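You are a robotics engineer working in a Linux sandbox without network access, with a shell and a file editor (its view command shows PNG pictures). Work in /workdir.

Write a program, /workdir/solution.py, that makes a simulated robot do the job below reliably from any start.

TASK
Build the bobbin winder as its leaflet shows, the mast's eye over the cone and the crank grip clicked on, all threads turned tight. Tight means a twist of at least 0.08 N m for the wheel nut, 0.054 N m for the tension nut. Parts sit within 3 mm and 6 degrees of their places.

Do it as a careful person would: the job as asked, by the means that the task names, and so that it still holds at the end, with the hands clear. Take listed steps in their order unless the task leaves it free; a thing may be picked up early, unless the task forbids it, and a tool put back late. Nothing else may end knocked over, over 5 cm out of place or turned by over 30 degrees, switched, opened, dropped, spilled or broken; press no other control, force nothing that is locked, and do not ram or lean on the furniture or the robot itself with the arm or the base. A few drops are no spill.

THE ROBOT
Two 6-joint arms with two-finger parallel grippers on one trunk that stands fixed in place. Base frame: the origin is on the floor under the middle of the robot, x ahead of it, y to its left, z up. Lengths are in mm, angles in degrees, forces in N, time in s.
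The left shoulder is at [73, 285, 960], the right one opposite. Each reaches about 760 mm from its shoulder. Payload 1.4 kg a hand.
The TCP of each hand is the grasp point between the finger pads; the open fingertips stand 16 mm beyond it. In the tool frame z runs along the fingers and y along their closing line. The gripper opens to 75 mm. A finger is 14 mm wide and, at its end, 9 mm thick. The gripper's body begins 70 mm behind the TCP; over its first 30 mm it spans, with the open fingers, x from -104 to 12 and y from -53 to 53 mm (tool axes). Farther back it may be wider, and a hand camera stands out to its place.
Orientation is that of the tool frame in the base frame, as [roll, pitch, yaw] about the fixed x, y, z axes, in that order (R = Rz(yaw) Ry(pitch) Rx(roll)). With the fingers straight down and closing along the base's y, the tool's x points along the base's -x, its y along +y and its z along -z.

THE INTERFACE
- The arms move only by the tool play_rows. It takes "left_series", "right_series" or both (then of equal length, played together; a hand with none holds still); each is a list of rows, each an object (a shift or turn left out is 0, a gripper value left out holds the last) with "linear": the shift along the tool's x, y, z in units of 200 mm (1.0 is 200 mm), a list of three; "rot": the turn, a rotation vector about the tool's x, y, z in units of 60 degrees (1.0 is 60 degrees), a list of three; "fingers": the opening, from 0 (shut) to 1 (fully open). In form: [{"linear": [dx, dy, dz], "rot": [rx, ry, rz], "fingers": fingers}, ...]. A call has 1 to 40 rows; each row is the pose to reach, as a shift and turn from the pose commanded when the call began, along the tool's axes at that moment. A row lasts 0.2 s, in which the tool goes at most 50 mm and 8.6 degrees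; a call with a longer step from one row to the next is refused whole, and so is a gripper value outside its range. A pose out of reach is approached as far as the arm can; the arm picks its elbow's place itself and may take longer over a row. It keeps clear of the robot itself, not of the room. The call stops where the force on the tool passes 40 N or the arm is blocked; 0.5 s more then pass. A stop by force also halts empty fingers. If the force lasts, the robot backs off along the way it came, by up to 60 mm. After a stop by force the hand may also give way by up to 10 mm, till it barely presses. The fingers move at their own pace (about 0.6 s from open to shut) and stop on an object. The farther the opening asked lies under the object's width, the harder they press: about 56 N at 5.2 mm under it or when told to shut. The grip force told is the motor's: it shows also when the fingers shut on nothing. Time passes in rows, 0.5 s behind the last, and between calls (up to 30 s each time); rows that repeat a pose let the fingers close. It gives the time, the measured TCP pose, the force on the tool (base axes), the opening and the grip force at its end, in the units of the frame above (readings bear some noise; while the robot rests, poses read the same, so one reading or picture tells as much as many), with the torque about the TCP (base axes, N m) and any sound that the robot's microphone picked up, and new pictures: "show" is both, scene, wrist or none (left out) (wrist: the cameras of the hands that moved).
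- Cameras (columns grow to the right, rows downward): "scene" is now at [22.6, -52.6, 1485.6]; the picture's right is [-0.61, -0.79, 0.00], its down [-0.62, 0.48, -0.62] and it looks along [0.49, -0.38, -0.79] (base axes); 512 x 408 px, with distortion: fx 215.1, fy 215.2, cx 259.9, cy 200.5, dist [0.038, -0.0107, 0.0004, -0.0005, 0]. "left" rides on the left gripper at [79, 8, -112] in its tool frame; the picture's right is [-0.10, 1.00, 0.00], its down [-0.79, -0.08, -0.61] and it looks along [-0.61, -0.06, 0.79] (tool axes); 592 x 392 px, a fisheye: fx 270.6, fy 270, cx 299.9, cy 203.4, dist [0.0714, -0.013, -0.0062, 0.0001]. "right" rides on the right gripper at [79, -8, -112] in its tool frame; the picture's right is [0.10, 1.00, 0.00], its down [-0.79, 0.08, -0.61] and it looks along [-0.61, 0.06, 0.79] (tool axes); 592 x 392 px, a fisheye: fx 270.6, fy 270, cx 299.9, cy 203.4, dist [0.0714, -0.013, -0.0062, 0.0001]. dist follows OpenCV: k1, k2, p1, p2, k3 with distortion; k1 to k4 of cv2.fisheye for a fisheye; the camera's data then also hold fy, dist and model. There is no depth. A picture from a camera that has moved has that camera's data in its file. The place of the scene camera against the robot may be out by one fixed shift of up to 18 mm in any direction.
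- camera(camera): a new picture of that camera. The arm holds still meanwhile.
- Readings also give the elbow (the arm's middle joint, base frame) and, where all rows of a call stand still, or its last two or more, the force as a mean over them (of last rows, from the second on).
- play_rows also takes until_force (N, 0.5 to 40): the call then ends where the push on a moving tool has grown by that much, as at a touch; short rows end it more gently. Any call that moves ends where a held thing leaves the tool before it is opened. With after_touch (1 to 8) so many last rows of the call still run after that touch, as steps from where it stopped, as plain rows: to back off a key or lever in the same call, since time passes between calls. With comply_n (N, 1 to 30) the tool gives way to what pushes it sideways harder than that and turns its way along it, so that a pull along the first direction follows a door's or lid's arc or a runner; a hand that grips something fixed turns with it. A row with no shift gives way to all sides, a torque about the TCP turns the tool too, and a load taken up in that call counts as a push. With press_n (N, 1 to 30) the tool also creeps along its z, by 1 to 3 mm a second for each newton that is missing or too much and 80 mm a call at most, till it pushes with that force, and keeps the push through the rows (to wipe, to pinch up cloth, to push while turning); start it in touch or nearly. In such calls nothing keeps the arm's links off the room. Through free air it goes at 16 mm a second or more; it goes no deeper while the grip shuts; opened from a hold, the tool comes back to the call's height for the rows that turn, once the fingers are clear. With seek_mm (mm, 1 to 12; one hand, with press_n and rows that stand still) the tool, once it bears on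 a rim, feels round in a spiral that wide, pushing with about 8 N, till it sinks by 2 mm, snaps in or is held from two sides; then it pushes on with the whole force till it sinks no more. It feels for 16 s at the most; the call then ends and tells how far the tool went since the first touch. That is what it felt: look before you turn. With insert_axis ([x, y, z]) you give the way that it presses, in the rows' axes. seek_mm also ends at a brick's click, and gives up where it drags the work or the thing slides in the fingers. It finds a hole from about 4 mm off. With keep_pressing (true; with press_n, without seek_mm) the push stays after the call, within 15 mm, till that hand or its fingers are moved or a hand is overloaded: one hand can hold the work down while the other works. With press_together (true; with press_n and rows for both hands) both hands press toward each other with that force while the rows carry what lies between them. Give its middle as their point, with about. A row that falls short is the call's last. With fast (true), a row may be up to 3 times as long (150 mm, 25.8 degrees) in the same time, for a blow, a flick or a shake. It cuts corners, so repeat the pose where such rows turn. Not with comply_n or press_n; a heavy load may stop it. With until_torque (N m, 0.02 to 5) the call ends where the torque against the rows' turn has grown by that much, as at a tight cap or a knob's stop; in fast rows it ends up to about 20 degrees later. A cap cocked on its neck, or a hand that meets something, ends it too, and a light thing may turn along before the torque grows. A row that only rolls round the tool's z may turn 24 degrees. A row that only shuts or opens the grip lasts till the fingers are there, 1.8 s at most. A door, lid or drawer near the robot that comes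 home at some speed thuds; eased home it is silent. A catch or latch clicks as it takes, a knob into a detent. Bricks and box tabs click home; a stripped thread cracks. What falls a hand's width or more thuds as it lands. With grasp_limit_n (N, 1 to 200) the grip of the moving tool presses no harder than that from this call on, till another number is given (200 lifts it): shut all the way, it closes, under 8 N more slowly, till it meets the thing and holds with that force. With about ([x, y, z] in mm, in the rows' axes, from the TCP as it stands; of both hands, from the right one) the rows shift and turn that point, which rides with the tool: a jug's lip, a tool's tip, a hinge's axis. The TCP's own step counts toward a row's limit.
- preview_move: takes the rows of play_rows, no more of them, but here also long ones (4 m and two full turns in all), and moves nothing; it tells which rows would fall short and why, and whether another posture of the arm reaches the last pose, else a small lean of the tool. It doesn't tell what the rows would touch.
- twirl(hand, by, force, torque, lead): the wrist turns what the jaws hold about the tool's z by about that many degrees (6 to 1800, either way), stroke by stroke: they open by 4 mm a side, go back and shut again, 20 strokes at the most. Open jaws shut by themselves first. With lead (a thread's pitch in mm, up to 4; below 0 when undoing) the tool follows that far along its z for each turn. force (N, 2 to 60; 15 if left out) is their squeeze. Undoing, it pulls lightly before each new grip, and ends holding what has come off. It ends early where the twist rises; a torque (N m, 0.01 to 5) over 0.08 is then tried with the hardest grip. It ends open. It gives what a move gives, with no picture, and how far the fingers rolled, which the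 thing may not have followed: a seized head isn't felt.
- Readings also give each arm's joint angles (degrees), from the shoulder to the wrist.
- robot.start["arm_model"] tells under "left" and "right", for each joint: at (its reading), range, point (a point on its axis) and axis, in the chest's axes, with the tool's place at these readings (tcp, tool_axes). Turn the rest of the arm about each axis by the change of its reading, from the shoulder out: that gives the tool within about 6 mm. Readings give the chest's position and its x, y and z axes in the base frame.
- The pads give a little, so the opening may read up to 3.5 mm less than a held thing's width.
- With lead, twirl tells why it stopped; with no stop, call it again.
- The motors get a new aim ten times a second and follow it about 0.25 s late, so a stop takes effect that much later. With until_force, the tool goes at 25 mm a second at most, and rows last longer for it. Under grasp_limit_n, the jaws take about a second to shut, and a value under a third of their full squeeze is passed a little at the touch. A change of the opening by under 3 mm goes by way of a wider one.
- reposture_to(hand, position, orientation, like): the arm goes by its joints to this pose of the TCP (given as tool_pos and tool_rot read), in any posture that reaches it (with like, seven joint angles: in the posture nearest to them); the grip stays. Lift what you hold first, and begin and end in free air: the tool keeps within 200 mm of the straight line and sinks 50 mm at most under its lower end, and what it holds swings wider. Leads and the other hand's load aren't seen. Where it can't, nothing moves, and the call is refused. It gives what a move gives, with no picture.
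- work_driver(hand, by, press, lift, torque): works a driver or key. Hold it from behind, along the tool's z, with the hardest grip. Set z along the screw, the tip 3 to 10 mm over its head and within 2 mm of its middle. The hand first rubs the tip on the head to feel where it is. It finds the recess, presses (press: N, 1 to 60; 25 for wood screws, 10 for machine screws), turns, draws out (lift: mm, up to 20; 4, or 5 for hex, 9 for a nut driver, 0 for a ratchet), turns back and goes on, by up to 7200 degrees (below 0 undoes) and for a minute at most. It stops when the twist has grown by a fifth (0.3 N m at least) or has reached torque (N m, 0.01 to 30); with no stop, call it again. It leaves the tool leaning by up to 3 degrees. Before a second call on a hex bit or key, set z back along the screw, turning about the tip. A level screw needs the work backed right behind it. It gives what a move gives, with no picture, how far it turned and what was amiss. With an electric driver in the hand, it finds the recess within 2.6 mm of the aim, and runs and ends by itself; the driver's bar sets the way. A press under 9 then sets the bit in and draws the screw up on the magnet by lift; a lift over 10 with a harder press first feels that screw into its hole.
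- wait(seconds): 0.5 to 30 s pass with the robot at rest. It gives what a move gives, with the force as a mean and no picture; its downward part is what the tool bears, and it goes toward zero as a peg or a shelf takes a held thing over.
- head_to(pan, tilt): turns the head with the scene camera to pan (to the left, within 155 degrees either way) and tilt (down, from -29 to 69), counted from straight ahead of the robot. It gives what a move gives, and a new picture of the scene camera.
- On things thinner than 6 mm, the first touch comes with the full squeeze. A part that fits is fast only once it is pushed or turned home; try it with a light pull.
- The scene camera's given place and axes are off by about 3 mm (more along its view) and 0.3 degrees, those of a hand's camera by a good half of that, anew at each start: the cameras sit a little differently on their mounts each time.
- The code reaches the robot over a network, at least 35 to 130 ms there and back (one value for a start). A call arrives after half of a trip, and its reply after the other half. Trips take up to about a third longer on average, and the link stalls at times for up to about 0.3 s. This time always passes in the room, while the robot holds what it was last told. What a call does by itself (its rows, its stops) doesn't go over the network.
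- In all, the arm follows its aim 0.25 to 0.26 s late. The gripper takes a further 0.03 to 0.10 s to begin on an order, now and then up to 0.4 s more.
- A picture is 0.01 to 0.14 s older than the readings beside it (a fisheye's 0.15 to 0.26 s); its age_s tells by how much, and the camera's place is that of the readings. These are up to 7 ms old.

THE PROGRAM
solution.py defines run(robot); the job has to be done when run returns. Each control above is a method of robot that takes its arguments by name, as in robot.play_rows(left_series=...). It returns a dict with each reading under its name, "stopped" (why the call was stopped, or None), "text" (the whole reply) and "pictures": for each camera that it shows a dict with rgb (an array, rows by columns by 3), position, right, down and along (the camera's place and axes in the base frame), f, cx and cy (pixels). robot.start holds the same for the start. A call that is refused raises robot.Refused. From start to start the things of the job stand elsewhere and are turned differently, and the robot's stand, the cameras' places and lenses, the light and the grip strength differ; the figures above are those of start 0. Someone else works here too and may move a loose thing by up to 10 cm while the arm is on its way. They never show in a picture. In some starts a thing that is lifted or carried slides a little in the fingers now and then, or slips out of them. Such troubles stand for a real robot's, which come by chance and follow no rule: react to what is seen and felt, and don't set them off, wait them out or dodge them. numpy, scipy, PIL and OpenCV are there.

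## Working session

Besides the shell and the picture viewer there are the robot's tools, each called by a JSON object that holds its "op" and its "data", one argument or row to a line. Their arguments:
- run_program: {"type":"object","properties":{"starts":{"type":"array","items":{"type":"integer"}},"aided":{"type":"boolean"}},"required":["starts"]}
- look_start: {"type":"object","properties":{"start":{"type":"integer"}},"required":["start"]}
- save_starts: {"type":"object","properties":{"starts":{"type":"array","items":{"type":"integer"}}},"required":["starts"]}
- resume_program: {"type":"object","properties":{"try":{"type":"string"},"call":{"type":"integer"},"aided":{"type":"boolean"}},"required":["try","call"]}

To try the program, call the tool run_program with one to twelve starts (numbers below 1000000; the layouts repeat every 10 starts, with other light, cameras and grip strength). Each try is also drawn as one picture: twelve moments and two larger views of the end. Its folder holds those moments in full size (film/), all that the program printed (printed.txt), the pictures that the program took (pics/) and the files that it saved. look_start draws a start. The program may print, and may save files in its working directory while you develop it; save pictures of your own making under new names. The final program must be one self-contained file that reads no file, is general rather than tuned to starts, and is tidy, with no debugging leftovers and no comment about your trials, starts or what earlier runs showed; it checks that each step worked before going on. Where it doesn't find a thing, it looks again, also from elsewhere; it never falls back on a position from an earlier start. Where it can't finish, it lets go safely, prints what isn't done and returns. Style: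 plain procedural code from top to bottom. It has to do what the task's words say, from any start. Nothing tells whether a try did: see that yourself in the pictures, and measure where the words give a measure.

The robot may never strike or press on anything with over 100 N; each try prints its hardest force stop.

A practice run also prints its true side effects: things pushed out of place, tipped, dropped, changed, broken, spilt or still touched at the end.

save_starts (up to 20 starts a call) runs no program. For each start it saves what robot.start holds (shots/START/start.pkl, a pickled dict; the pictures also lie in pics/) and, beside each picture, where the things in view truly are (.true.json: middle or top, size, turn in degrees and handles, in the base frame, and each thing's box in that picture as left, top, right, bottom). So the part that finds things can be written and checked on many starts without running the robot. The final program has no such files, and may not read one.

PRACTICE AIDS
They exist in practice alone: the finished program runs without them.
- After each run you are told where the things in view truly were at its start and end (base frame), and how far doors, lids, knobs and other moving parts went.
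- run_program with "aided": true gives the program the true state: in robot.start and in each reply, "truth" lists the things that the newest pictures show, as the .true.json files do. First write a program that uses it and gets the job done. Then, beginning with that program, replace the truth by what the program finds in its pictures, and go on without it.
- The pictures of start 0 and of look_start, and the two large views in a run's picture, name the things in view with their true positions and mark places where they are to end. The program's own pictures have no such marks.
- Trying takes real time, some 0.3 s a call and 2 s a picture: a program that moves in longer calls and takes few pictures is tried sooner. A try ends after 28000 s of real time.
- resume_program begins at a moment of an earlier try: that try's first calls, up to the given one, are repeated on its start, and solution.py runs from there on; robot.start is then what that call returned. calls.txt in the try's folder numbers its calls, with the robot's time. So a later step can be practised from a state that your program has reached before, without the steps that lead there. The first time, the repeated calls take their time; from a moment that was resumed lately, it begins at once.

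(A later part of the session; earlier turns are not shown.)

```bash
cd /workdir && cat src/f_find.py
```

```text
# ------------------------------------------------------------------ finding the parts

def on_bench(points, margin=0.0):
    """Which points lie over the part of the bench where the winder's parts can be."""
    x, y = np.moveaxis(apply(inv(job.bench), points)[..., :2], -1, 0)
    return (x > -430 + margin) & (x < 200) & (y > margin - job.wall) & (y < 160 - margin) & (
        apply(inv(job.leaflet), points)[..., 0] < 200 * (y < (inv(job.bench) @ job.leaflet)[1, 3] - LEAFLET_WIDTH / 2) - margin)


def tints(view):
    """For each pixel, how much lighter, redder and yellower than the table it is."""
    if not hasattr(view, "tints"):
        r, g, b = np.moveaxis(np.log(view.rgb.astype(np.float32) + 10), 2, 0)
        image = np.dstack([(r + g + b) / 3, r - g, g - b])
        uv = np.stack(np.meshgrid(np.arange(4, image.shape[1], 8.0), np.arange(4, image.shape[0], 8.0)), -1)
        table = shown(view, uv) & on_bench(at_height(view, uv, TABLE), 15).reshape(uv.shape[:2])
        cells = sample(image, uv)
        usual = np.median(cells[table if table.sum() > 20 else shown(view, uv)], 0)
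        plain = (table & np.all(abs(cells - usual) < (0.35, 0.06, 0.06), -1)).astype(np.float32)
        light = cv2.GaussianBlur(plain * (cells[..., 0] - usual[0]), (0, 0), 4) / (cv2.GaussianBlur(plain, (0, 0), 4) + 0.02)
        view.tints = image - usual
        view.tints[..., 0] -= cv2.resize(light, image.shape[1::-1])
    return view.tints


def silhouette(view, shape, T, cover):
    """Pixels that a shape at T covers, and the solids in cover leave open."""
    corners = pixels(view, np.vstack([apply(s.T, np.array([(x, y, z) for x in (-1, 1) for y in (-1, 1) for z in s.z[[0, -1]]])
                                            * np.r_[s.half + s.r.max(), 1]) for s in placed(shape, T)]))
    low, high = corners.min(0), corners.max(0)
    step = max(np.sqrt(np.prod(high - low) / 500), 0.7)
    uv = np.stack(np.meshgrid(np.arange(low[0], high[0], step), np.arange(low[1], high[1], step)), -1).reshape(-1, 2)
    uv = uv[shown(view, uv)] if len(uv) else uv
    if len(uv) < 10:
        return uv[:0]
    eye, along = view.T[:3, 3], rays(view, uv)
    covered = np.any([hides(s, eye + 1000 * along, eye) for s in placed(shape, T)], 0)
    for s in cover:
        covered &= ~hides(s, eye + (norm(T[:3, 3] - eye) - 12) * along, eye)
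    return uv[covered]


def likeness(tint, kind):
    """How well pixels match the colour of this kind of thing, from 0 to 1."""
    light, red, yellow = LOOKS[kind]
    hue = np.exp(-0.5 * ((tint[..., 1] - red) ** 2 + (tint[..., 2] - yellow) ** 2) / (0.05 + 0.22 * np.hypot(red, yellow)) ** 2)
    return hue * np.clip(tint[..., 0] / light, 0, 1) if light else hue


def sharpness(view, points):
    """How well a picture shows these points; zero where it doesn't."""
    eye = view.T[:3, 3]
    over_trunk = eye[0] + (points[..., 0] - eye[0]) * (eye[2] - 855) / (eye[2] - points[..., 2]) < 172
    return shown(view, pixels(view, points)) * ~(over_trunk & (eye[2] > 855)) * (200 / norm(points - eye, axis=-1)) ** 3


def best_views(views, point, count):
    rated = sorted(((sharpness(view, point + [(0, 0, 0), (12, 0, 0), (-12, 0, 0), (0, 12, 0), (0, -12, 0)]).min(), i)
                    for i, view in enumerate(views)), reverse=True)
    return [views[i] for rate, i in rated[:count] if rate > 0.15 * rated[0][0]]


def blur_of(view, thing):
    """The doubt about the camera's own pose, as it bears on a thing in the picture."""
    return np.diag(np.repeat([0.3, 0.5 + norm(thing.T[:3, 3] - view.T[:3, 3]) / 200], 3) ** 2)


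def fit_thing(view, thing, search=0.0):
    cover = others(thing, thing.T[:3, 3])
    found = fit(view, thing.shape, thing.T, thing.doubt + blur_of(view, thing), search, cover)
    covered = silhouette(view, thing.shape, found.T, cover)
    found.colour = likeness(sample(tints(view), covered), thing.kind).mean() if len(covered) else 0.0
    found.good = found.score > 0.42 and found.colour > 0.15
    return found


def sight(view, thing, search=0.0):
    """Fits a thing in a picture; a good fit corrects its pose and narrows the doubt about it."""
    found, blur = fit_thing(view, thing, search), blur_of(view, thing)
    if found.good:
        weight = found.info - found.info @ np.linalg.solve(found.info + inv(blur), found.info)
        thing.T = thing.T @ motion(thing.doubt @ np.linalg.solve(thing.doubt + blur, step_of(inv(thing.T) @ found.T)))
        thing.doubt = inv(inv(thing.doubt) + weight)
    return found


def suppose(thing, T, across, tipping=0.3, high=0.3):
    """Takes a thing to be at T, give or take so many mm across, degrees of tipping and mm in height."""
    round_ = lean(T) < 20 and thing.kind not in ("board", "block", "wheel", "mast")
    frame = np.kron(np.eye(2), T[:3, :3])
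    thing.T, thing.doubt = T, frame.T @ np.diag(np.square([tipping, tipping, 0.3 if round_ else 3, across, across, high])) @ frame


def middle_of(thing):
    return apply(thing.T, (-12, -8, 90) if thing.kind == "mast" else (0, 0, thing.shape[0].z[-1] / 2))


CELL = 2.0
BENCH_GRID = np.stack(np.meshgrid(np.arange(-450, 200, CELL), np.arange(-640, 180, CELL), [0], indexing="ij"), -1)[:, :, 0]


def bench_map(views, kind, height):
    """Points of the bench at this height, and how much all pictures together show this kind's colour there."""
    points = apply(job.bench, BENCH_GRID + height * UP)
    total, weights = np.zeros(points.shape[:2]), np.full(points.shape[:2], 0.01)
    for view in views:
        if height not in view.maps:
            view.maps[height] = pixels(view, points).astype(np.float32), sharpness(view, points).astype(np.float16)
        uv, weight = view.maps[height]
        total += weight * cv2.remap(likeness(tints(view), kind).astype(np.float32), uv, None, cv2.INTER_LINEAR)
        weights += weight
    return points, (total / weights).astype(np.float32)


def patches(views, kind, height, half, radius, count, taken):
    """Level poses, best first, of patches of this kind's colour that have the form of a rounded slab."""
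    points, like = bench_map(views, kind, height)
    side = np.arange(-int((max(half) + radius + 14) / CELL), int((max(half) + radius + 14) / CELL) + 1) * CELL
    cells, yaws, scores = np.stack(np.meshgrid(side, side, indexing="ij"), -1), np.arange(0, 180, min(180, 330 / (max(half) + 1e-9))), []
    for yaw in yaws:
        out = norm(np.maximum(abs(cells @ turn("z", yaw)[:2, :2]) - half, 0), axis=-1) - radius
        inside, around = out < 0, (out > 4) & (out < 12)
        scores.append(cv2.filter2D(like, -1, (inside / inside.sum() - 1.3 * around / around.sum()).astype(np.float32)))
    best, found = np.max(scores, 0) * on_bench(points) * np.exp(-(np.maximum(BENCH_GRID[..., 1] - 20, 0) / 70) ** 2), []
    for thing in taken:
        s = placed(thing.shape, thing.T)[0]
        best[norm(np.maximum(abs(apply(inv(s.T), points))[..., :2] - s.half, 0), axis=-1) < s.r.max() + 3] = 0
    while len(found) < count and best.max() > 0.04:
        i, j = np.unravel_index(np.argmax(best), best.shape)
        yaw = heading(job.bench[:3, 0]) + yaws[np.argmax([score[i, j] for score in scores])]
        found.append((best[i, j], shift(*points[i, j, :2], TABLE) @ turn("z", yaw)))
        best[norm(points - points[i, j], axis=-1) < radius + max(half) + 10] = 0
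    return found


def judge(views, thing, search):
    """A guess: how well the thing, as it is supposed to be, explains its best pictures, and its fitted pose."""
    fits = [sight(view, thing, search) for view in best_views(views, middle_of(thing), 3)]
    return Record(rating=sum(found.score + 0.25 * found.colour for found in fits) * 1.1 / (len(fits) + 0.4), T=thing.T, doubt=thing.doubt)


def upright(thing):
    return thing.T is not None and lean(thing.T) < 20


def first(kind):
    return next((thing for thing in job.things if thing.kind == kind and thing.T is not None), None)


def turn_to_crank(views, wheel, within=180):
    """Turns the wheel's pose to where the light top of its crank pin shows; tells whether it showed."""
    poses, light = wheel.T @ turn("z", np.arange(-within, within, 1.5)), 0
    tops, views = apply(poses, [(*CRANK, CRANK_TOP)])[:, 0], best_views(views, wheel.T[:3, 3], 3)
    beside = [apply(poses @ turn("z", angle), [(*CRANK, CRANK_TOP)])[:, 0] for angle in (-10, 10)]
    cover = others(wheel, wheel.T[:3, 3]) + placed(wheel.shape[:1], wheel.T)
    for view in views:
        tint = cv2.GaussianBlur(tints(view), (0, 0), 1.2)
        top, rim = sample(tint, pixels(view, tops)), sample(tint, pixels(view, np.array(beside))).mean(0)
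        free = shown(view, pixels(view, tops)) & ~np.any([hides(s, tops, view.T[:3, 3], 2) for s in cover], 0)
        light = light + free * (top[:, 0] - rim[:, 0] - 0.3 * abs(top[:, 1]) + 0.3 * rim[:, 1]) / len(views)
    if np.max(light) < 0.3:
        return False
    found = fit(views[0], wheel.shape[1:], poses[np.argmax(light)], (0.05, 0.05, 0.05, 1.5, 1.5, 0.1), 1.5, cover)
    wheel.T = found.T if found.score > 0.35 and len(views) == 1 else poses[np.argmax(light)]
    return found.score > 0.35


def guess_upright(views, thing):
    """Guesses about a thing that stands on the table or on one of the board's stands."""
    body, board = thing.shape[0], first("board")
    taken = [t for t in job.things if t is not thing and upright(t) and (t is not board or LOOKS[thing.kind] == WOOD)]
    found, guesses = patches(views, thing.kind, 6 * round(min(0.6 * body.z[-1], 24) / 6), body.half, body.r.max(), 9, taken), []
    places = [(strength, T) for strength, T in found if strength > 0.25 * found[0][0]]
    if body.half.any():
        places = [(strength, T @ turn("z", yaw)) for strength, T in places[:4] for yaw in (0, -8, 8, -16, 16)]
    if board and thing.kind in ("washer", "disc"):
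        places += [(0.8, T) for T in board.T @ shift(np.array([-60, 0, 60]), 0, STAND)
                   if all(norm((T - t.T)[:2, 3]) > 15 for t in taken)]
    for strength, T in places:
        suppose(thing, T, 7)
        if thing.kind == "wheel":
            judge(views, thing, 16)
            turn_to_crank(views, thing)
            suppose(thing, thing.T, 4)
        guesses.append(judge(views, thing, 6 + 0.3 * max(body.r.max(), body.z[-1] / 2, body.half.min())))
        guesses[-1].rating += 0.25 * strength
    return guesses


def guess_rod(views, rod):
    """Guesses about the rod in either end of its block, where it may lean."""
    block = first("block")
    guesses = []
    for T in block.T @ shift(np.array([-25, 25]), 0, 6) if block else ():
        suppose(rod, leaning(best_views(views, apply(T, 42 * UP), 3), rod.shape, T, 9, others(rod, T[:3, 3])), 1.5, 1.5)
        guesses.append(judge(views, rod, 3))
        guesses[-1].rating += 0.1
    return guesses


def ridge(views, starts, ends, radius):
    """How clearly the pictures show a thin bar between each start and end."""
    total = np.zeros(starts.shape[:-1])
    for view in views:
        points = starts[..., None, :] + np.linspace(0.1, 0.9, 14)[:, None] * (ends - starts)[..., None, :]
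        across = unit(np.cross((ends - starts)[..., None, :], points - view.T[:3, 3]))
        uv = pixels(view, points)
        step = pixels(view, points + across) - uv
        reach = radius + 2 / norm(step, axis=-1, keepdims=True)
        middle, left, right = (sample(tints(view), uv + side * reach * step) for side in (0, 1, -1))
        contrast = np.minimum(norm(middle - left, axis=-1), norm(middle - right, axis=-1)) - 2 * abs(middle[..., 1:]).max(-1) * 0.2
        total = total + (np.clip(contrast, 0, 0.3) * shown(view, uv)).mean(-1)
    return total / max(len(views), 1) / 0.3


def rate_mast(views, poses):
    """How clearly the pictures show the mast's black foot, its stem and its arm in these poses (rows)."""
    foot, neck, bend, eye = np.moveaxis(apply(poses, [(0, 0, 0), (0, 0, MAST_FOOT), (0, 0, MAST_TOP), (*MAST_EYE, MAST_TOP)]), 1, 0)
    along = apply(poses, np.array([3, 8, 15, 22, 29, 36, 41, -11, -8, 52, 55])[:, None] * UP)
    black = sum(likeness(sample(tints(view), pixels(view, along)), "tyre") for view in views) / len(views)
    sunk = np.maximum(TABLE + 2 - np.minimum(np.minimum(foot[:, 2], bend[:, 2]), eye[:, 2]), 0) / 20 + (eye[:, 2] - TABLE) / 1000
    return np.column_stack([0.5 * ridge(views, foot, neck, 5) + 0.8 * (black[:, :7].mean(1) - black[:, 7:].mean(1)),
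                            ridge(views, neck, bend, 2), ridge(views, bend, eye, 2) - sunk])


def polish_mast(views, mast, T):
    """A list with the guess that comes of nudging this pose of the mast, or an empty one."""
    near = best_views(views, apply(T, (0, 0, 90)), 4)
    for size in (1, 0.7, 0.4) if near else ():
        nudges = motion(job.rng.normal(0, size, (300, 6)) * (1.2, 1.2, 4, 1.5, 1.5, 2) * (np.arange(300) > 0)[:, None])
        tried = T @ shift(0, 0, 60) @ nudges @ shift(0, 0, -60)
        shows = rate_mast(near, tried)
        T, shows = tried[np.argmax(shows.sum(1))], shows[np.argmax(shows.sum(1))]
    if not near or shows.min() < 0.15 or not on_bench(apply(T, [(0, 0, 20), (0, 0, MAST_TOP)]), -15).all():
        return []
    suppose(mast, T, 2, 2, 1.5)
    guess = judge(views, mast, 0)
    solids = obstacles(skip=[mast], room=False) + slabs_of([(placed(LEAFLET, job.leaflet)[0], 9.0)])
    sunk = -clearance(part_balls(placed(mast.shape, guess.T))[:, None, :3], np.zeros(1), solids).min(-1)
    guess.rating = 0.75 * guess.rating + 0.25 * shows.min() + 0.3 * shows.mean() - 0.5 * np.clip(sunk / 5, 0, 1).mean()
    return [guess]


def guess_arm(views, mast, stem, reach):
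    """Guesses about a mast whose stem lies along the z axis of this pose, shifted by up to reach."""
    roll, along = (a.ravel() for a in np.meshgrid(np.arange(0, 360, 4.0), np.linspace(-reach, reach, 13)))
    poses, near, guesses = stem @ shift(0, 0, along) @ turn("z", roll), best_views(views, apply(stem, (0, 0, 90)), 4), []
    shows = rate_mast(near, poses).sum(1) if near else None
    for _ in range(3) if near else ():
        guesses += polish_mast(views, mast, poses[np.argmax(shows)])
        shows[abs(wrap(roll - roll[np.argmax(shows)])) < 30] = -9
    return guesses


def thin_lines(view):
    """The strengths and ends of the clearest thin grey lines in a picture, as if they lay on the base's plate."""
    grid, lines = np.arange(-225, 226, 1.5), []
    frame = shift(*at_height(view, [(view.lens["cx"], 100)], TABLE)[0]) @ shift(0, 0, PLATE)
    colours = flat_map(view, frame, grid, grid)
    colours[~on_bench(apply(frame, np.stack(np.meshgrid(grid, grid, [0], indexing="ij"), -1)[:, :, 0]), 8)] = np.nan
    for yaw in range(0, 180, 2):
        turned = cv2.warpAffine(colours, cv2.getRotationMatrix2D((150, 150), -yaw, 1), (301, 301), borderValue=(np.nan,) * 3)
        left, right = (turned - np.roll(turned, side, 1) for side in (3, -3))
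        contrast = np.minimum(abs(left.mean(2)), abs(right.mean(2))) * (left.mean(2) * right.mean(2) > 0) - np.ptp(left + right, axis=2) / 2
        strength = cv2.blur(np.clip(np.nan_to_num(contrast), 0, 0.3), (1, 53))
        i, j = np.unravel_index(np.argmax(strength), strength.shape)
        lines.append((strength[i, j], apply(frame @ turn("z", yaw), [(grid[i] + end, grid[j], 0) for end in (-40, 40)])))
    return [line for k, line in enumerate(lines) if line[0] >= max(lines[(k + near) % 90][0] for near in range(-5, 6))]


def guess_by_wire(views, mast):
    """Guesses about a mast whose foot doesn't show, as on the dark base: a picture gives its stem's line, the others its height."""
    for view in views:
        view.lines = view.lines or thin_lines(view)
    heights, stems = np.stack(np.meshgrid(*[np.arange(2, 70, 2.0)] * 2), -1).reshape(-1, 2, 1), []
    for _, ends, view in sorted([(*line, view) for view in views for line in view.lines], key=lambda line: -line[0])[:12]:
        up = view.T[:3, 3] - ends
        low, high = np.moveaxis(ends + up / up[:, 2:] * (heights - PLATE), 1, 0)
        shows = ridge(best_views(views, ends.mean(0), 4), low, high, 2) - heights.sum(1)[:, 0] / 2000
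        stems.append((shows.max(), (low + high)[np.argmax(shows)] / 2, unit(high - low)[np.argmax(shows)]))
    guesses, tried = [], []
    for _, middle, way in sorted(stems, key=lambda stem: -stem[0]):
        if len(tried) < 2 and all(norm(np.cross(middle - known, way)) > 8 for known in tried):
            tried.append(middle)
            for sign in (1, -1):
                guesses += guess_arm(views, mast, shift(*middle) @ aligned(UP, sign * way) @ shift(0, 0, -100), 30)
    return guesses


def guess_mast(views, mast):
    """Guesses about the lying mast: first its black foot, then its stem, then its arm."""
    guesses, taken = [], [t for t in job.things if t is not mast and upright(t) and t.kind not in ("block", "rod")]
    for _, foot in patches(views, "tyre", 6, np.array([16.0, 0.0]), 4.5, 5, taken):
        yaw, rise, side = (a.ravel() for a in np.meshgrid(np.r_[-13:14, 167:194], np.arange(-2, 13, 2.0), (-2, 0, 2)))
        poses = foot @ turn("z", yaw) @ shift(0, side, 5) @ turn("y", 90 - rise) @ shift(0, 0, -MAST_FOOT / 2)
        stems = ridge(best_views(views, foot[:3, 3], 4), *np.moveaxis(apply(poses, [(0, 0, MAST_FOOT), (0, 0, MAST_TOP)]), 1, 0), 2)
        if stems.max() > 0.15:
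            guesses += guess_arm(views, mast, poses[np.argmax(stems - rise / 300)], 12)
    return guesses + (guess_by_wire(views, mast) if job.attempt and all(guess.rating < 0.9 for guess in guesses) else [])


def guesses_about(views, thing):
    """Guesses about a thing, best first; one beyond the tape is likelier to be a part of the other kit."""
    guesses = {"mast": guess_mast, "rod": guess_rod}.get(thing.kind, guess_upright)(views, thing)
    thing.T = None
    return sorted(guesses, key=lambda guess: np.clip((inv(job.bench) @ guess.T)[1, 3] / 400, 0, 0.2) - guess.rating)


def find(views, thing):
    """Finds a thing in these pictures; where they leave a doubt, it adds closer ones of the likeliest places."""
    checked = []
    for _ in range(6):
        guesses = guesses_about(views, thing)
        if not guesses:
            return False
        best = guesses[0]
        rival = max([g.rating for g in guesses if norm((g.T - best.T) @ (-30, 0, 0, 1) if thing.kind == "mast" else (g.T - best.T)[:3, 3]) > 15
                     and thing.kind != "disc"], default=0)
        unchecked = [g for g in guesses if all(norm((g.T - T)[:3, 3]) > 25 for T in checked)]
        if best.rating > max(0.8, rival + 0.2) or best.rating > 0.7 and not any(g is best for g in unchecked):
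            thing.T, thing.doubt = best.T, best.doubt
            return True
        if not unchecked:
            return False
        thing.T = unchecked[0].T
        checked.append(thing.T)
        views.append(look_at(middle_of(thing), 200, before=best_views(views, middle_of(thing), 1), skip=[thing]))
    thing.T = None
    return False


def find_parts(views):
    """Finds the plainest things first, since they tell where the others can't be."""
    for kind in ("wheel", "cone", "board", "block", "rod", "washer", "disc", "disc", "seat", "crank grip", "bobbin",
                 "tension nut", "tyre", "wheel nut", "mast", "spindle", "spring"):
        find(views, new_thing(kind))
```

```bash
cd /workdir && cat src/g_plan.py
```

```text
# ------------------------------------------------------------------ choosing a grasp

# For each kind: its width where it is held, and how far over its foot the fingers' lowest corner may be.
GRIPS = {"washer": (22, [-2]), "wheel": (26, [13]), "wheel nut": (22, [2]), "crank grip": (17, [17]),
         "spindle": (18, [12]), "tyre": (27, [2]), "bobbin": (20, [1]), "disc": (26, [-2]), "spring": (11, [4]),
         "tension nut": (18, [2]), "rod": (6, [35, 50, 65]), "seat": (20, [10]), "cone": (29, [45, 62]),
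         "mast": (4, [48, 70, 95, 120])}
TALL = ("crank grip", "spindle", "spring", "rod", "cone")       # these fall over easily
EYE_HOLD = 60.0     # farther than this from the mast's stem, the fingers hold its flat eye
MAST_ARM_HOLDS = [SHAPES["mast"][2].T @ shift(0, 0, along) for along in (10, 25, 40, EYE_HOLD + 2)]
TILTS, SPINS = np.r_[-150:-20:10, -20:60:5, 60:151:10], np.arange(0, 360, 10.0)
PAD = 9.0           # from the TCP to the middle of the fingertips
MARGIN = 14.0       # by which the fingers open wider than a part
LIFT = 40.0
HOPELESS = 200.0    # a cost at which a move isn't tried


def grasps_of(part, T):
    """Tool poses in the frame of a part at T, by hold and tilt, and by spin."""
    holds = [shift(0, 0, low) for low in GRIPS[part.kind][1]] + (MAST_ARM_HOLDS if part.kind == "mast" else [])
    holds = np.array([hold @ turn("z", heading((T @ hold)[2])) for hold in holds])
    height = 7 * (abs(np.cos(np.radians(TILTS))) + abs(np.sin(np.radians(TILTS))))
    tilted = shift(0, 0, height) @ pointing(0, TILTS) @ shift(0, 0, -PAD)
    return (holds[:, None, None] @ turn("z", SPINS) @ tilted[:, None]).reshape(-1, len(SPINS), 4, 4)


def off_axis(grasps):
    return norm(apply(grasps, [(0, 0, PAD)])[..., 0, :2], axis=-1)


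def floor_under(points, below, part):
    """The height of the table, or of the highest flat top lower than below, under each point."""
    floor = np.full(points.shape[:-1], TABLE)
    for thing in job.things:
        for s in placed(thing.shape[:1], thing.T) if thing is not part and upright(thing) else ():
            if s.r[0] + s.half.min() > 20:
                top = s.T[2, 3] + s.z[1]
                over = norm(np.maximum(abs(apply(inv(s.T), points)[..., :2]) - s.half, 0), axis=-1) < s.r[0] + 2
                floor = np.where(over & (top < below), np.maximum(floor, top), floor)
    return floor


def over_floor(tools, part):
    """How far the tools must be raised to clear what the part lies on, and how far the fingertips then reach under their middle."""
    half = GRIPS[part.kind][0] / 2
    tips = apply(tools, [(x, side * (half + y), 16) for y in (1, 5 + MARGIN / 2) for side in (1, -1) for x in (7, -7)]
                 + [(x, side * (half + 8 + MARGIN / 2), z) for side in (1, -1) for x, z in FINGER_STEPS])
    middle = apply(tools, [(0, 0, PAD)])[..., 2]
    floor = floor_under(tips, middle + 2, part)
    lift = np.maximum((floor - tips[..., 2]).max(-1), 0)
    higher = np.maximum(tips[..., :2, 2].min(-1), tips[..., 2:4, 2].min(-1))
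    return lift, np.maximum(middle[..., 0], floor.max(-1) + 3) - lift - higher


def tools_for(part, T, grasps):
    return shift(0, 0, over_floor(T @ grasps, part)[0]) @ T @ grasps


def backed_off(tools):
    return shift(0, 0, 12) @ tools @ shift(0, 0, -40)


def crowding(middles, radii, slabs):
    """The cost of coming near the slabs; the first axis counts the poses along one way."""
    return 30 * np.sum(np.exp(-np.maximum(clearance(middles, radii, slabs, 15.0).min(0), -12) / 3) - np.exp(-5), -1)


def opening(part):
    return GRIPS[part.kind][0] + MARGIN


def rate_tools(hand, tools, width, rise, slabs, own=()):
    """The cost of coming to each tool pose at this opening, and of going up from it by rise."""
    ways = np.array([shift(0, 0, 4) @ tools, tools @ shift(0, 0, -18), backed_off(tools)]
                    + [shift(0, 0, up) @ tools for up in np.linspace(0, rise, int(rise / 30) + 2)[1:]])
    q = joints_for(hand, ways)
    room, cost = room_in_joints(hand, q).min(0), np.full(tools.shape[:-2], np.inf)
    fine = (room > 0) & (tools[..., 2, 2] < 0.1)
    for some in np.array_split(np.flatnonzero(fine), fine.sum() // 400 + 1) if fine.any() else ():
        joints, count = q.reshape(len(ways), -1, 6)[:, some], 2 * len(FINGER_BALLS)
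        middles, radii = arm_balls(hand, joints, hand_balls(width))
        cost.flat[some] = (crowding(middles[..., :count, :], radii[:count], slabs[1:]) + crowding(middles[:3], radii, own)
                           + crowding(middles[..., count:, :], radii[count:] + 3, slabs)
                           + np.maximum(8 - room.flat[some], 0) ** 2 / 3 + np.sum((joints[0, :, 4:] / (45, 75)) ** 2, -1))
    return cost


def rate_sight(hand, tools, spots, part):
    """The cost of what stands between the hand's camera and these spots."""
    eyes = (tools @ mount(hand))[..., :3, 3]
    return 1.5 * np.maximum(8 - sight_gaps(eyes, spots[..., None, :], obstacles(skip=[part], room=False)), 0)


def pinch_on_arm(grasps):
    """How far the fingers that shut on the mast's stem would push its arm aside, and so turn it."""
    x, y, z = np.moveaxis(apply(inv(grasps), [(*share * MAST_EYE, MAST_TOP) for share in (0.05, 0.1, 0.15, 0.2, 0.3)]), -1, 0)
    depth = np.max([np.minimum(np.minimum(x - front, 7 - x), end - z) for front, end in FINGER_STEPS], 0)
    return np.clip(depth + 4, 0, abs(y)).max(-1)


def rate_taking(hand, part, T, skip=(), to_mount=False):
    """The grasps with which a part at T can be taken, and their costs."""
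    grasps = grasps_of(part, T)
    if to_mount:
        grasps = grasps[rate_aiming(hand, part, grasps).min(1) < 50]
    lift, bite = over_floor(T @ grasps, part)
    tools, cost, fine = shift(0, 0, lift) @ T @ grasps, np.full(bite.shape, np.inf), bite > 0.3
    cost[fine] = 40 * np.exp(-bite[fine] / 1.2) + rate_tools(
        hand, tools[fine], opening(part), LIFT, obstacles(hand, [part, *skip], parked=True), slabs_of([(s, 0) for s in placed(part.shape, T)]))
    cost += (off_axis(grasps) / 20) ** 2 + 60 * (off_axis(grasps) > EYE_HOLD) * (1 - grasps[..., 2, 1] ** 2)
    if part.kind == "mast":
        cost += (off_axis(grasps) < 5) * 4 * pinch_on_arm(grasps) ** 2
    for missed in part.missed:
        cost += 25 * (norm((tools - missed)[..., :3, :3], axis=(-2, -1)) < 0.6)
    fine = cost < HOPELESS
    if fine.any():
        cost[fine] += rate_sight(hand, tools[fine], apply(tools[fine], [(0, 0, PAD)])[:, 0], part)
    if len(part.shape) == 1:
        fine &= cost == cost.min(1, keepdims=True)
    order = np.argsort(cost[fine])[:200]
    return grasps[fine][order], cost[fine][order]


def rate_aiming(hand, part, grasps):
    """The cost of guiding a part's foot in these grasps: the camera must show it, steeply, but past the fingers and the cone's own top."""
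    eye = grasps @ mount(hand)
    slant = np.degrees(np.arccos(unit(eye[..., :3, 3])[..., 2]))
    sideways, down, _ = np.moveaxis(unit(inv(eye)[..., :3, 3]), -1, 0)
    lowest = -0.15 if part.kind == "mast" else 0.15
    return ((slant / 55) ** 8 + (part.kind == "cone") * 2 * np.maximum(25 - slant, 0) + (norm(grasps[..., :3, 3], axis=-1) / 50) ** 2
            + (off_axis(grasps) / 3) ** 2 + 200 * np.maximum(np.maximum(down - lowest, -0.55 - down), np.maximum(abs(sideways) - 0.4, 0)))


def rate_putting(hand, part, grasps, goal):
    """The cost of bringing the part to each of the goal's poses (columns) in each grasp (rows)."""
    tools = goal.poses @ grasps[:, None]
    cost = rate_tools(hand, tools, opening(part), goal.rise, obstacles(hand, [part], parked=True)) + goal.costs
    fine = cost < HOPELESS
    if goal.step and fine.any():
        up = shift(0, 0, goal.step.mouth - goal.step.rest + 4)
        cost[fine] += rate_sight(hand, up @ tools[fine], (up @ goal.poses[0])[:3, 3], part)
        cost += rate_aiming(hand, part, grasps)[:, None]
    return cost


def with_stroke(cost):
    """Adds to the cost of each spin that of turning on clockwise from it."""
    ahead = np.maximum.accumulate([np.roll(cost, k, -1) for k in range(1, 17)])
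    return cost + 0.6 * np.minimum(ahead - np.minimum(cost, HOPELESS), 60).clip(0).mean(0)


def rate_carrying(part, T, goal):
    """For each of the goal's poses, the best plan to bring the part there from T."""
    plans = [Record(cost=np.inf, to=to) for to in goal.poses]
    for hand in HANDS:
        grasps, taking = rate_taking(hand, part, T, to_mount=goal.step and part.kind == "mast")
        if len(grasps):
            putting = rate_putting(hand, part, grasps, goal)
            costs = taking[:, None] + (with_stroke(putting) if goal.step and goal.step.twist else putting)
            for plan, column in zip(plans, costs.T):
                if column.min() < plan.cost:
                    vars(plan).update(cost=column.min(), hand=hand, grasp=grasps[np.argmin(column)])
    return plans


def cheapest(plans):
    return min(plans, key=lambda plan: plan.cost, default=Record(cost=np.inf))


def rate_turning(mast, goal):
    """For each way round that the mast can stand in its socket, the cost of lifting it out and in again until it stands right."""
    moves = np.array([[plan.cost + 20 for plan in rate_carrying(mast, T, goal)] for T in goal.poses])
    costs = np.array([0, 150, 150, 150.0])
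    for _ in range(3):
        costs = np.minimum(costs, (moves + costs).min(1))
    return costs


def goal_of(step, part):
    """The poses in which a step may leave its part, with their costs and the height to come down from."""
    yaws, costs = SPINS, 0.0
    if step.kind == "wheel":
        yaws = np.arange(100.0, 261, 20)
        costs = (abs(wrap(heading(job.base.T[:3, 0]) + yaws - heading(-job.base.T[:3, 3]))) / 60) ** 2
    if step.kind == "mast":
        yaws = np.arange(0, 360, 90.0)
    place = apply(first(step.host).T, (*step.at, step.rest))
    goal = Record(poses=pose(job.base.T[:3, :3], place) @ turn("z", yaws), costs=costs, rise=step.top - step.rest + 15, step=step)
    if step.kind == "mast":
        goal.costs = part.turning = rate_turning(part, goal) if part.turning is None else part.turning
    return goal


def free_places(part, count):
    """A goal of some poses in which the part can rest on the table, away from everything else."""
    rests = turn("z", np.arange(0, 360, 20))
    if part.kind == "mast":
        rests = (rests[:, None] @ shift(-90, 0, 5.6) @ turn("y", 91)
                 @ turn("z", np.array([94, -94, 120, -120]) - heading(MAST_EYE))).reshape(-1, 4, 4)
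    x, y = np.meshgrid(np.arange(-400, -20, 20.0), np.arange(60 - job.wall, -10, 20.0))
    poses = (job.bench @ shift(x.ravel(), y.ravel(), 0)[:, None] @ rests).reshape(-1, 4, 4)
    poses[:, 2, 3] += TABLE - job.bench[2, 3]
    poses = np.random.default_rng(len(job.sightings)).permutation(poses)[:4000]
    balls = part_balls(part.shape)
    middles = apply(poses, balls[:, :3])
    gaps = clearance(middles, balls[:, 3], obstacles(skip=[part])[1:], 70.0).min(-1)
    reach = np.min([norm(middles.mean(1) - shoulder(hand), axis=-1) for hand in HANDS], 0)
    costs = 40 * np.exp(-gaps / 14) + 100 * (~on_bench(middles, 25).all(1) | (middles[..., 0].min(1) < 270) | (gaps < 12))
    chosen = np.argsort(np.round((costs + ((reach - 460) / 60) ** 2) / 5), kind="stable")[:count]
    raised = (part.kind == "mast") * (apply(poses[chosen], [(*MAST_EYE, MAST_TOP)])[:, 0, 2] > TABLE + 20)
    return Record(poses=poses[chosen], costs=costs[chosen] + 30 * raised, rise=LIFT, step=None)


def plan_detour(part, goal):
    """The best plan to lay the part down elsewhere; with a goal, its cost includes that of taking the part on from there."""
    plans = sorted(rate_carrying(part, part.T, free_places(part, 100)), key=lambda plan: plan.cost)
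    plans = [plan for plan in plans[:40] if plan.cost < min(plans[0].cost + 40, HOPELESS)]
    for plan in plans:
        plan.cost += min(cheapest(rate_carrying(part, plan.to, goal)).cost, HOPELESS) if goal else 0.0
    return cheapest(plans)


def taking_cost(part, T, skip=()):
    return min(np.min(rate_taking(hand, part, T, skip)[1], initial=HOPELESS) for hand in HANDS)


def plan_drag(part):
    """The best plan to set the shut fingertips on a flat part, and to draw it over the table to a handier place."""
    spots = apply(part.T, [(0, 0, part.shape[0].z[-1])])
    if part.kind == "mast":
        spots = apply(part.T, [(0, 0, 36), (0, 0, 22), (*MAST_EYE, MAST_TOP), (0, 0, 8)]) + np.outer((4.5, 4.5, 1, 4.5), UP)
    dislike = 12 * np.arange(len(spots)) + job.rng.uniform(0, 8 * job.attempt, len(spots))
    balls, ways = part_balls(placed(part.shape, part.T)), 80 * turn("z", np.arange(0, 360, 20))[:, :3, 0]
    swept = balls[:, :3] + np.linspace(0.3, 1.1, 4)[:, None, None, None] * ways[:, None]
    ends = spots.mean(0) + ways
    costs = (crowding(swept, balls[:, 3], obstacles(skip=[part])[1:]) + 200 * ~on_bench(ends, 40)
             + np.min([norm(ends - shoulder(hand), axis=1) for hand in HANDS], 0) / 4
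             + 40 * np.exp(-(apply(inv(job.bench), ends)[:, 1] + job.wall) / 60))
    way, plans = ways[np.argmin(costs)], []
    yaw, tilt, roll = (a.ravel() for a in np.meshgrid(range(-60, 61, 15), [0, 15, 30, 40, 45, 50, 55], range(-90, 91, 30)))
    for hand in HANDS:
        turns = pointing(heading(spots[0] - shoulder(hand)) + yaw, tilt) @ turn("z", roll)
        corners = apply(turns, [(x, y, 16) for x in (7, -7) for y in (5, -5)])
        weights = np.exp(corners[..., 2:].min(1, keepdims=True) - corners[..., 2:])
        tools = pose(place=spots[:, None] - 0.03 * way - (weights * corners).sum(1) / weights.sum(1)) @ turns
        slabs = obstacles(hand, [part], parked=True)
        cost = rate_tools(hand, tools, 0, 10, slabs) + rate_tools(hand, shift(*way) @ tools, 0, 10, slabs) + dislike[:, None]
        plans.append(Record(cost=cost.min(), hand=hand, way=way, tool=tools.reshape(-1, 4, 4)[np.argmin(cost)],
                            spot=spots[np.argmin(cost.min(1))]))
    return cheapest(plans)


def hindrance(part):
    """The loose thing that lies on the part or on the base, or badly hinders taking the part, or None."""
    balls, cost = part_balls(placed(part.shape, part.T)), taking_cost(part, part.T)
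    over_base = np.vstack([part_balls(placed([bar((-110, y, 10), (120, y, 10), 6)], job.base.T)) for y in (-48, -24, 0, 24, 48)])
    balls = np.vstack([balls, over_base])
    for thing in sorted(job.things, key=lambda t: t.kind != "mast"):
        if thing is not part and thing.kind in GRIPS and thing.T is not None and thing.seat is None:
            slabs = slabs_of([(s, 0) for s in placed(thing.shape, thing.T)])
            on_top = clearance(balls[:, :3] + np.arange(4, 60, 5)[:, None, None] * UP, balls[:, 3], slabs).min() < 1
            near = norm(middle_of(thing) - middle_of(part)) < 220
            if on_top and not upright(thing) or near and cost > 30 and taking_cost(part, part.T, [thing]) < cost - 25:
                return thing
    return None
```

```bash
cd /workdir && sed -n 1,400p src/h_handle.py
```

```text
# ------------------------------------------------------------------ making sure of a thing

HOLDERS = {"washer": "board", "disc": "board", "rod": "block"}


def recalibrate():
    calibrate()
    for thing in job.things:
        if thing.seat is not None:
            thing.T = job.base.T @ thing.seat


def find_base_again():
    """Looks for the base round its last place. If it has moved, the earlier sightings keep the old site."""
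    views = []
    for distance, search in ((260, 20), (380, 110), (380, 110)):
        views.append(look_at(job.base.T[:3, 3] + PLATE * UP, distance, before=views))
        found = sight_base(views[-1], search, keep=False)
        if found.good:
            moved = step_of(inv(job.base.T) @ found.T)
            if norm(moved[2:5] * (2, 1, 1)) > 6:
                old = Record(T=job.base.T)
                for sighting in job.sightings:
                    sighting.site = old if sighting.site is job.base else sighting.site
                job.base.T = old.T @ motion(moved * (0, 0, 1, 1, 1, 0))
            remember(found, job.base)
            return recalibrate()
    raise Trouble("the base was not found")


def check_holder(views, holder):
    """Looks whether the board or the block has been moved."""
    stood = holder.T
    if stood is not None:
        suppose(holder, stood, 4)
        if judge(views, holder, 8).rating > 0.62:
            return
    holder.T = None
    holder.T = holder.T if find(views, holder) else stood


def find_again(thing):
    """Looks for a thing that isn't where it was: round that place first, then all over the bench."""
    last, thing.T, thing.seat = thing.T, None, None
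    holder = next((t for t in job.things if t.kind == HOLDERS.get(thing.kind)), None)
    views = [] if last is None else [look_at(np.r_[last[:2, 3], TABLE], 260)]
    for more in (list, scan_bench):
        views += more()
        if views and holder:
            check_holder(views, holder)
        if views and find(views, thing):
            return
    raise Trouble(f"the {thing.kind} was not found")


def inspect_mast(mast, hands):
    """Settles the lying mast's pose with three pictures by one hand, and anew if it lies elsewhere; tells whether it showed."""
    for _ in range(3):
        last, spot, views = mast.T, np.r_[middle_of(mast)[:2], TABLE + 8], []
        for _ in range(3):
            views.append(look_at(spot, 230, [views[0].hand] if views else hands, views, [mast]))
        best = max(polish_mast(views, mast, last) + guesses_about(views, mast), default=Record(rating=0, T=last, doubt=mast.doubt),
                   key=lambda guess: guess.rating - min(norm((guess.T - last)[:3, 3]) / 250, 0.5) ** 2)
        mast.T, mast.doubt, hands = best.T, best.doubt, HANDS
        if best.rating < 0.65 or norm((middle_of(mast) - spot)[:2]) < 30:
            return best.rating > 0.72
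    return False


def inspect(thing, hands=HANDS):
    """Makes sure of a loose thing's pose with a close look from above, and from another side if need be."""
    views = []
    if thing.kind == "mast":
        if thing.T is not None and inspect_mast(thing, hands):
            return
        find_again(thing)
        found = thing.T
        thing.T = thing.T if inspect_mast(thing, HANDS) else found
        return
    if thing.T is not None:
        suppose(thing, thing.T, 4, 2 if thing.kind == "rod" else 0.3)
        for _ in range(2):
            views.append(look_at(middle_of(thing), 190, hands, views, [thing]))
            if thing.kind == "wheel" and sight(views[-1], thing, 10).good:
                turn_to_crank(views, thing)
            if sight(views[-1], thing, 10).good:
                return
    find_again(thing)


def anchor(view, keep=True, usual=np.eye(4)):
    """Corrects a picture's camera pose by the base in it, or else by the usual offset.

    Gives the base's offset as the arm reads it, and whether the base is missing where it should show.
    """
    found = sight_base(view, keep=keep)
    offset = found.T @ inv(job.base.T) if found.score > 0.5 and found.count > 25 else usual
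    view.T = inv(offset) @ view.T
    return offset, found.score <= 0.5 and found.count > 90


def set_seat(thing, T):
    thing.T, thing.seat = T, inv(job.base.T) @ T


def sight_crank(view, within):
    """Corrects how the wheel on its axle is turned; tells whether the crank pin showed."""
    wheel = first("wheel")
    wheel.T = job.base.T @ shift(*AXLE, STEPS[1].rest) @ turn("z", heading(wheel.seat[:3, 0]))
    if not turn_to_crank([view], wheel, within):
        wheel.T = job.base.T @ wheel.seat
        return False
    set_seat(wheel, wheel.T)
    return True


def inspect_crank():
    views, wheel = [], first("wheel")
    for _ in range(3):
        views.append(look_at(middle_of(wheel) + 10 * UP, 190, HANDS, views, [wheel]))
        anchor(views[-1])
        if sight_crank(views[-1], 180):
            return
    raise Trouble("the crank pin was not found")


def fit_seated(views, part, T):
    """Fits a part that should sit at T in all these pictures; gives its mean score and pose."""
    cover, play = others(part, T[:3, 3]), {"rod": 6.5, "mast": 3.0}.get(part.kind)
    doubt = {"cone": (1, 1, 1.5, 3, 3, 1), "mast": (0.7, 0.7, 4, 0.6, 0.6, 1)}.get(part.kind, (1, 1, 1.5, 0.6, 0.6, 1))
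    T = leaning(views, part.shape, T, play, cover) if play else T
    fits = [fit(view, part.shape, T, doubt, 0, cover) for view in views]
    return Record(score=np.mean([found.score * (found.count > 15) for found in fits]),
                  T=T @ motion(np.mean([step_of(inv(T) @ found.T) for found in fits], 0)))


def rod_pose():
    return job.base.T @ shift(*HOLE, STEPS[11].rest)


def sight_rod(view):
    """Corrects how the rod leans in its wide hole, if the picture clearly shows another lean."""
    rod = first("rod")
    found, known = fit_seated([view], rod, rod_pose()), fit(view, rod.shape, rod.T, np.full(6, 0.3), 0, others(rod, rod.T[:3, 3]))
    if found.score > max(0.45, known.score + 0.1) and known.count > 40:
        set_seat(rod, found.T)


def held_doubt(part, hand):
    """How a part may lie otherwise in the fingers, and the likeliest shift. A small part's distance hardly shows, and is kept."""
    ray = unit(part.grasped[:3, 3] - mount(hand)[:3, 3])
    likely, unlikely = 1.5 * np.cross(ray, (0, 1, 0)), 0.25 * ray
    if part.kind == "mast":
        likely, unlikely = 2 * part.axis, 0.5 * np.cross(part.axis, (0, 1, 0))
    if part.kind == "cone":
        likely, unlikely = 4 * part.axis, 2 * np.cross(part.axis, (0, 1, 0))
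    moves = np.array([(0, 0, 0, *likely), (0, 0, 0, *unlikely), (0, 0, 0, 0, 1, 0), (0.5, 0, 0, 0, 0, 0), (0, 1, 0, 0, 0, 0), (0, 0, 0.5, 0, 0, 0)])
    steps = step_of(inv(part.grasped) @ shift(0, 0, PAD) @ motion(moves) @ shift(0, 0, -PAD) @ part.grasped)
    spin = np.diag([0, 0, 2.0 * (part.kind in ("mast", "wheel")), 0, 0, 0]) ** 2
    return steps.T @ steps + spin + 1e-4 * np.eye(6), likely


def sight_held(view, part, touching=False):
    """Corrects the pose of a part in the hand, which may have slid or, if it is long, swung there on the way."""
    if not has_hold(view.hand):
        raise Trouble(f"the {part.kind} has left the hand")
    T, (doubt, likely) = view.T @ inv(mount(view.hand)), held_doubt(part, view.hand)
    cover, pads = others(part, T[:3, 3]), T @ shift(0, 0, PAD)
    starts = np.array([(share, side) for share in ((0, 1, -1, 2, -2) if part.kind in ("mast", "cone") else (0, 1, -1))
                       for side in ((0, 1.5, -1.5) if part.kind == "mast" else (0,))])
    fits = [fit(view, part.shape, T @ shift(*share * likely + (0, side, 0)) @ part.grasped, doubt, 0, cover) for share, side in starts]
    found = fits[np.argmax([f.score for f in fits] - abs(starts) @ (0.04, 0.02))]
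    if found.score < 0.75 * part.clearness and not touching:
        swings = (0, -7, 7, -15, 15, -25, 25) if part.kind in ("mast", "cone", "rod", "wheel") else (0,)
        slips = [(down, angle) for down in (0, 3, 6, 10) for angle in swings]
        fits = [fit(view, part.shape, shift(0, 0, -down) @ pads @ turn("y", angle) @ inv(pads) @ T @ part.grasped, 2 * doubt, 0, cover)
                for down, angle in slips]
        again = fits[np.argmax([f.score for f in fits] - abs(np.array(slips)) @ (0.004, 0.006))]
        if again.score > max(found.score + 0.2, 0.5):
            part.slid += norm(((inv(T) @ again.T) - part.grasped)[:3, 3])
            found, part.grasped = again, inv(T) @ again.T
    part.in_hand = inv(T) @ found.T
    return found


# ------------------------------------------------------------------ taking and laying down

def note_hold(part, before, grasp):
    """Notes a part's pose in the hand once the pads have closed: in their middle, and square to them."""
    pad = apply(grasp, (0, 0, PAD))
    axis = before[:3, :3] @ (UP if off_axis(grasp) < 5 else np.r_[MAST_EYE, 0])
    part.axis, part.clearness, part.slid = unit(axis * (1, 0, 1)), 0.5, 0.0
    square = aligned(axis, part.axis)
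    if off_axis(grasp) > EYE_HOLD:
        square = aligned(before[:3, 2], np.sign(before[1, 2]) * np.array([0, 1.0, 0]))
    part.in_hand = part.grasped = shift(0, 0, PAD) @ square @ shift(0, -apply(before, pad)[1], -PAD) @ before


def approach(hand, part, grasp):
    """Brings the open fingers round the part by sight. A second look counts half, since the fingers then hide some of it."""
    height, touch = middle_of(part)[2], over_floor(part.T @ grasp, part)[0] > 1
    travel(hand, backed_off(tools_for(part, part.T, grasp)), opening(part))
    for search, share in ((8, 1.0), (0, 0.5)):
        seen, part.T = part.T, shift(0, 0, height - middle_of(part)[2]) @ part.T
        found = fit_thing(look(hand), part, search)
        good = found.good or found.score > 0.55
        part.T = seen @ motion(good * share * step_of(inv(seen) @ found.T))
        if search and not good and part.seat is None:
            raise Trouble(f"the {part.kind} isn't where it was")
        target = shift(0, 0, 4 * touch) @ tools_for(part, part.T, grasp)
        if norm((tool(hand) - target)[:3, 3] * (1, 1, 1 - 0.6 * touch)) > 1.6:
            arrive(hand, target)
    if touch:
        land(hand, tools_for(part, part.T, grasp), PAD * UP, 2)
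        relax(hand)


def pick(hand, part, grasp, lift=True):
    """Takes a part in this grasp, and lifts it. A grasp that fails is shunned from then on."""
    arm, width = job.arms[hand], GRIPS[part.kind][0]
    part.missed.append(part.T @ grasp)
    approach(hand, part, grasp)
    before = inv(tool(hand)) @ part.T
    grip(hand, 0)
    if not (has_hold(hand) and 0.6 * width - 2 < arm.width < 1.3 * width + 7):
        part.seat = None
        raise Trouble(f"the fingers missed the {part.kind}")
    part.missed.pop()
    note_hold(part, before, grasp)
    arm.holds = part
    if lift:
        part.seat = None
        slide(hand, shift(0, 0, LIFT) @ tool(hand), 8)
        part.clearness = sight_held(look(hand), part).score


def back_away(hand):
    """Draws the hand a little away from where it is, on the freest of a few ways."""
    T = tool(hand)
    ways = np.array([backed_off(T), T @ shift(0, 0, -30), shift(0, 0, 35) @ T, shift(*25 * unit(shoulder(hand) - T[:3, 3]) + 12 * UP) @ T])
    gaps = gaps_at(hand, ways, job.arms[hand].width, obstacles(hand), load_of(hand)).min(-1)
    slide(hand, ways[np.argmax(np.minimum(gaps, 1))], 10)


def let_go(hand):
    """Opens the hand where it is and draws it away."""
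    arm = job.arms[hand]
    relax(hand)
    if arm.holds:
        arm.holds.T = where(arm.holds)
    grip(hand, arm.width + MARGIN)
    arm.holds = None
    back_away(hand)


def lay_down(hand, part, T):
    """Lays the held part on the table in the pose T."""
    travel(hand, shift(0, 0, 25) @ T @ inv(part.in_hand))
    sight_held(look(hand), part)
    slide(hand, shift(0, 0, 6) @ T @ inv(part.in_hand), 6)
    land(hand, T @ inv(part.in_hand), PAD * UP, 2)
    let_go(hand)
    suppose(part, T, 3)


def put_away(hand):
    """Lays the held part on a free place."""
    part = job.arms[hand].holds
    places = free_places(part, 60)
    costs = rate_putting(hand, part, inv(part.in_hand)[None], places)[0]
    if costs.min() > HOPELESS:
        raise Trouble(f"there is no place for the {part.kind}")
    lay_down(hand, part, places.poses[np.argmin(costs)])


def move_aside(part, plan):
    pick(plan.hand, part, plan.grasp)
    lay_down(plan.hand, part, plan.to)


def drag(part, plan):
    """Sets the shut fingertips on a part and draws it over the table."""
    hand, spot = plan.hand, apply(inv(part.T), plan.spot)
    travel(hand, backed_off(plan.tool), 0)
    suppose(part, part.T, 4, 1, 2)
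    sight(look(hand), part, 8)
    land(hand, shift(*apply(part.T, spot) - plan.spot) @ plan.tool, 16 * UP, 3)
    force_through(hand, loaded(hand, pose(place=np.linspace(0, 1, 20)[:, None] * plan.way) @ tool(hand), 16 * UP, -4.5 * UP))
    part.T = shift(*0.85 * plan.way) @ part.T
    relax(hand)
    back_away(hand)


def fetch(part, step):
    """Takes the part in a grasp that suits its step. What hinders is laid aside; the part itself is dragged or laid elsewhere if need be."""
    for moves in range(6):
        goal = goal_of(step, part)
        if part.seat is None:
            nearest = cheapest(rate_carrying(part, part.T, goal) if part.T is not None else [])
            inspect(part, [nearest.hand] if nearest.cost < HOPELESS else HANDS)
        else:
            suppose(part, part.T, 2, 0.5, 1)
        hinders = hindrance(part)
        if hinders:
            inspect(hinders)
            detour = plan_detour(hinders, None)
            if detour.cost < HOPELESS:
                move_aside(hinders, detour)
                continue
        plan = cheapest(rate_carrying(part, part.T, goal))
        awkward = plan.cost > 40 and part.seat is None
        pull = plan_drag(part) if awkward and part.kind not in TALL and part.T[2, 3] < TABLE + 10 else cheapest([])
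        if pull.cost < HOPELESS and pull.cost + taking_cost(part, shift(*pull.way) @ part.T) + 15 + 15 * moves < taking_cost(part, part.T):
            drag(part, pull)
            continue
        detour = plan_detour(part, goal) if awkward else cheapest([])
        if detour.cost + 10 + 8 * moves < plan.cost:
            move_aside(part, detour)
        elif plan.cost < HOPELESS:
            pick(plan.hand, part, plan.grasp, part.seat is None or part.kind == "mast")
            return plan.hand
        elif pull.cost < HOPELESS:
            drag(part, pull)
        else:
            break
    raise Trouble(f"no hand can bring the {part.kind} to its place")


# ------------------------------------------------------------------ fitting a part on

def plan_work(hand, part, step):
    """Chooses how the held part is turned on its way in, differently at each attempt, and how far a nut is turned in a stroke."""
    goal = goal_of(step, part)
    costs = rate_putting(hand, part, inv(part.in_hand)[None], goal)[0]
    best = np.argmin((with_stroke(costs) if step.twist else costs) + job.rng.uniform(0, 6 * job.attempt * (part.kind != "mast"), len(costs)))
    if costs[best] > HOPELESS:
        raise Trouble(f"the {part.kind} can't be brought to its place in this grasp")
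    stroke = 10.0 * max(np.argmin(np.r_[costs[best - np.arange(1, 17)] < costs[best] + 25, False]), 4) if step.twist else 0.0
    T = where(part) if part.seat is not None and not step.twist else goal.poses[best]
    return Record(hand=hand, part=part, step=step, yaw=yaw_on_base(T), stroke=stroke, offset=np.eye(4), error=np.zeros(3),
                  watched=False, correction=np.zeros(6), mouth=mouth_of(step), seat=step.rest - step.mouth, clear={"crank grip": 20.0, "seat": 34.0}.get(step.kind, 14.0))


def yaw_on_base(T):
    return heading((inv(job.base.T) @ T)[:3, 0])


def mouth_of(step):
    return pose(job.base.T[:3, :3], apply(first(step.host).T, (*step.at, step.mouth)))


def foot_of(work):
    """The place of the held part's foot, from the mouth."""
    return apply(inv(work.mouth) @ where(work.part) @ turn("z", -work.yaw), work.error)


def tool_over(work, place, turned=0.0):
    """The tool's pose with the held part's foot at this place, and turned clockwise by so many degrees."""
    return work.mouth @ pose(place=place) @ turn("z", -turned) @ shift(*-work.error) @ turn("z", work.yaw) @ inv(work.part.in_hand)


def watch(work):
    """Brings the other hand to where its camera best shows the held mast's distance and turn; tells whether it got there."""
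    hand, T = other(work.hand), where(work.part)
    tools = viewpoints(hand, apply(work.mouth, 60 * UP), (200, 240, 290, 350, 420, 500), False, 120)
    if not len(tools):
        return False
    eyes, cost = (tools @ mount(hand))[:, :3, 3], (joints_for(hand, tools)[:, 5] / 130) ** 2
    slabs = obstacles(room=False) + ball_slabs(*arm_balls(work.hand, joints_for(work.hand, tool(work.hand)), hand_balls(4)))
    ray, sweep = unit(T[:3, 3] - (tool(work.hand) @ mount(work.hand))[:3, 3]), unit(T[:3, :3] @ np.cross(UP, (*MAST_EYE, 0)))
    for points, way, weight in (([(0, 0, -12), (0, 0, 10), (0, 0, 35)], ray, 1), ([(*MAST_EYE * k, MAST_TOP) for k in (0.7, 1)], sweep, 0.5)):
        points = apply(T, points)
        free = np.mean([np.clip(sight_gaps(eyes, point, slabs) / 8 + 0.5, 0, 1) for point in points], 0)
        cost += weight * norm(eyes - points[0], axis=1) / 300 / (free * norm(np.cross(unit(eyes - points[0]), way), axis=1) ** 2 + 0.2)
    try:
        go(hand, tools[np.argmin(cost)], 75)
    except Trouble:
        return False
    return True


def fit_along(view, shape, T, moves, cover):
    """Fits a shape that may lie off T by up to three times each of two moves."""
    shares = np.stack(np.meshgrid(*[np.linspace(-3, 3, 31)] * 2), -1).reshape(-1, 2)
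    scores = outline_strength(view, shape, T, T @ motion(shares @ moves), cover) * np.exp(-np.sum(shares ** 2, 1) / 40)
    return fit_edges(view, lambda at: visible_edges(view, shape, at, cover), T @ motion(shares[np.argmax(scores)] @ moves),
                     moves.T @ moves + 0.7 ** 2 * np.eye(6), (3, 3, 2, 2), T)


def sight_from_side(work):
    """Corrects what the holding hand's camera leaves open about the mast: its foot's distance, and its turn about the stem."""
    view, mast, held = look(other(work.hand)), work.part, inv(work.offset) @ tool(work.hand)
    base, T = sight_base(view, 20, keep=False), held @ mast.in_hand
    view.T = job.base.T @ inv(base.T) @ view.T
    ray, swing = unit((inv(T) @ held @ mount(work.hand))[:3, 3]), step_of(inv(mast.in_hand) @ turn("y", 1.5) @ mast.in_hand)
    cover = others(mast, T[:3, 3]) + [solid([(r, -r), (r, r)], at=held @ shift(x, y, z)) for x, y, z, r in hand_balls(4)]
    for piece, move, told in ((mast.shape[:2], (0, 0, 0, *2.5 * ray), (1, 1, 0, 1, 1, 1)), (mast.shape[2:], (0, 0, 8, 0, 0, 0), (0, 0, 1, 0, 0, 0))):
        found = fit_along(view, piece, T, np.array([move, swing]), cover)
```

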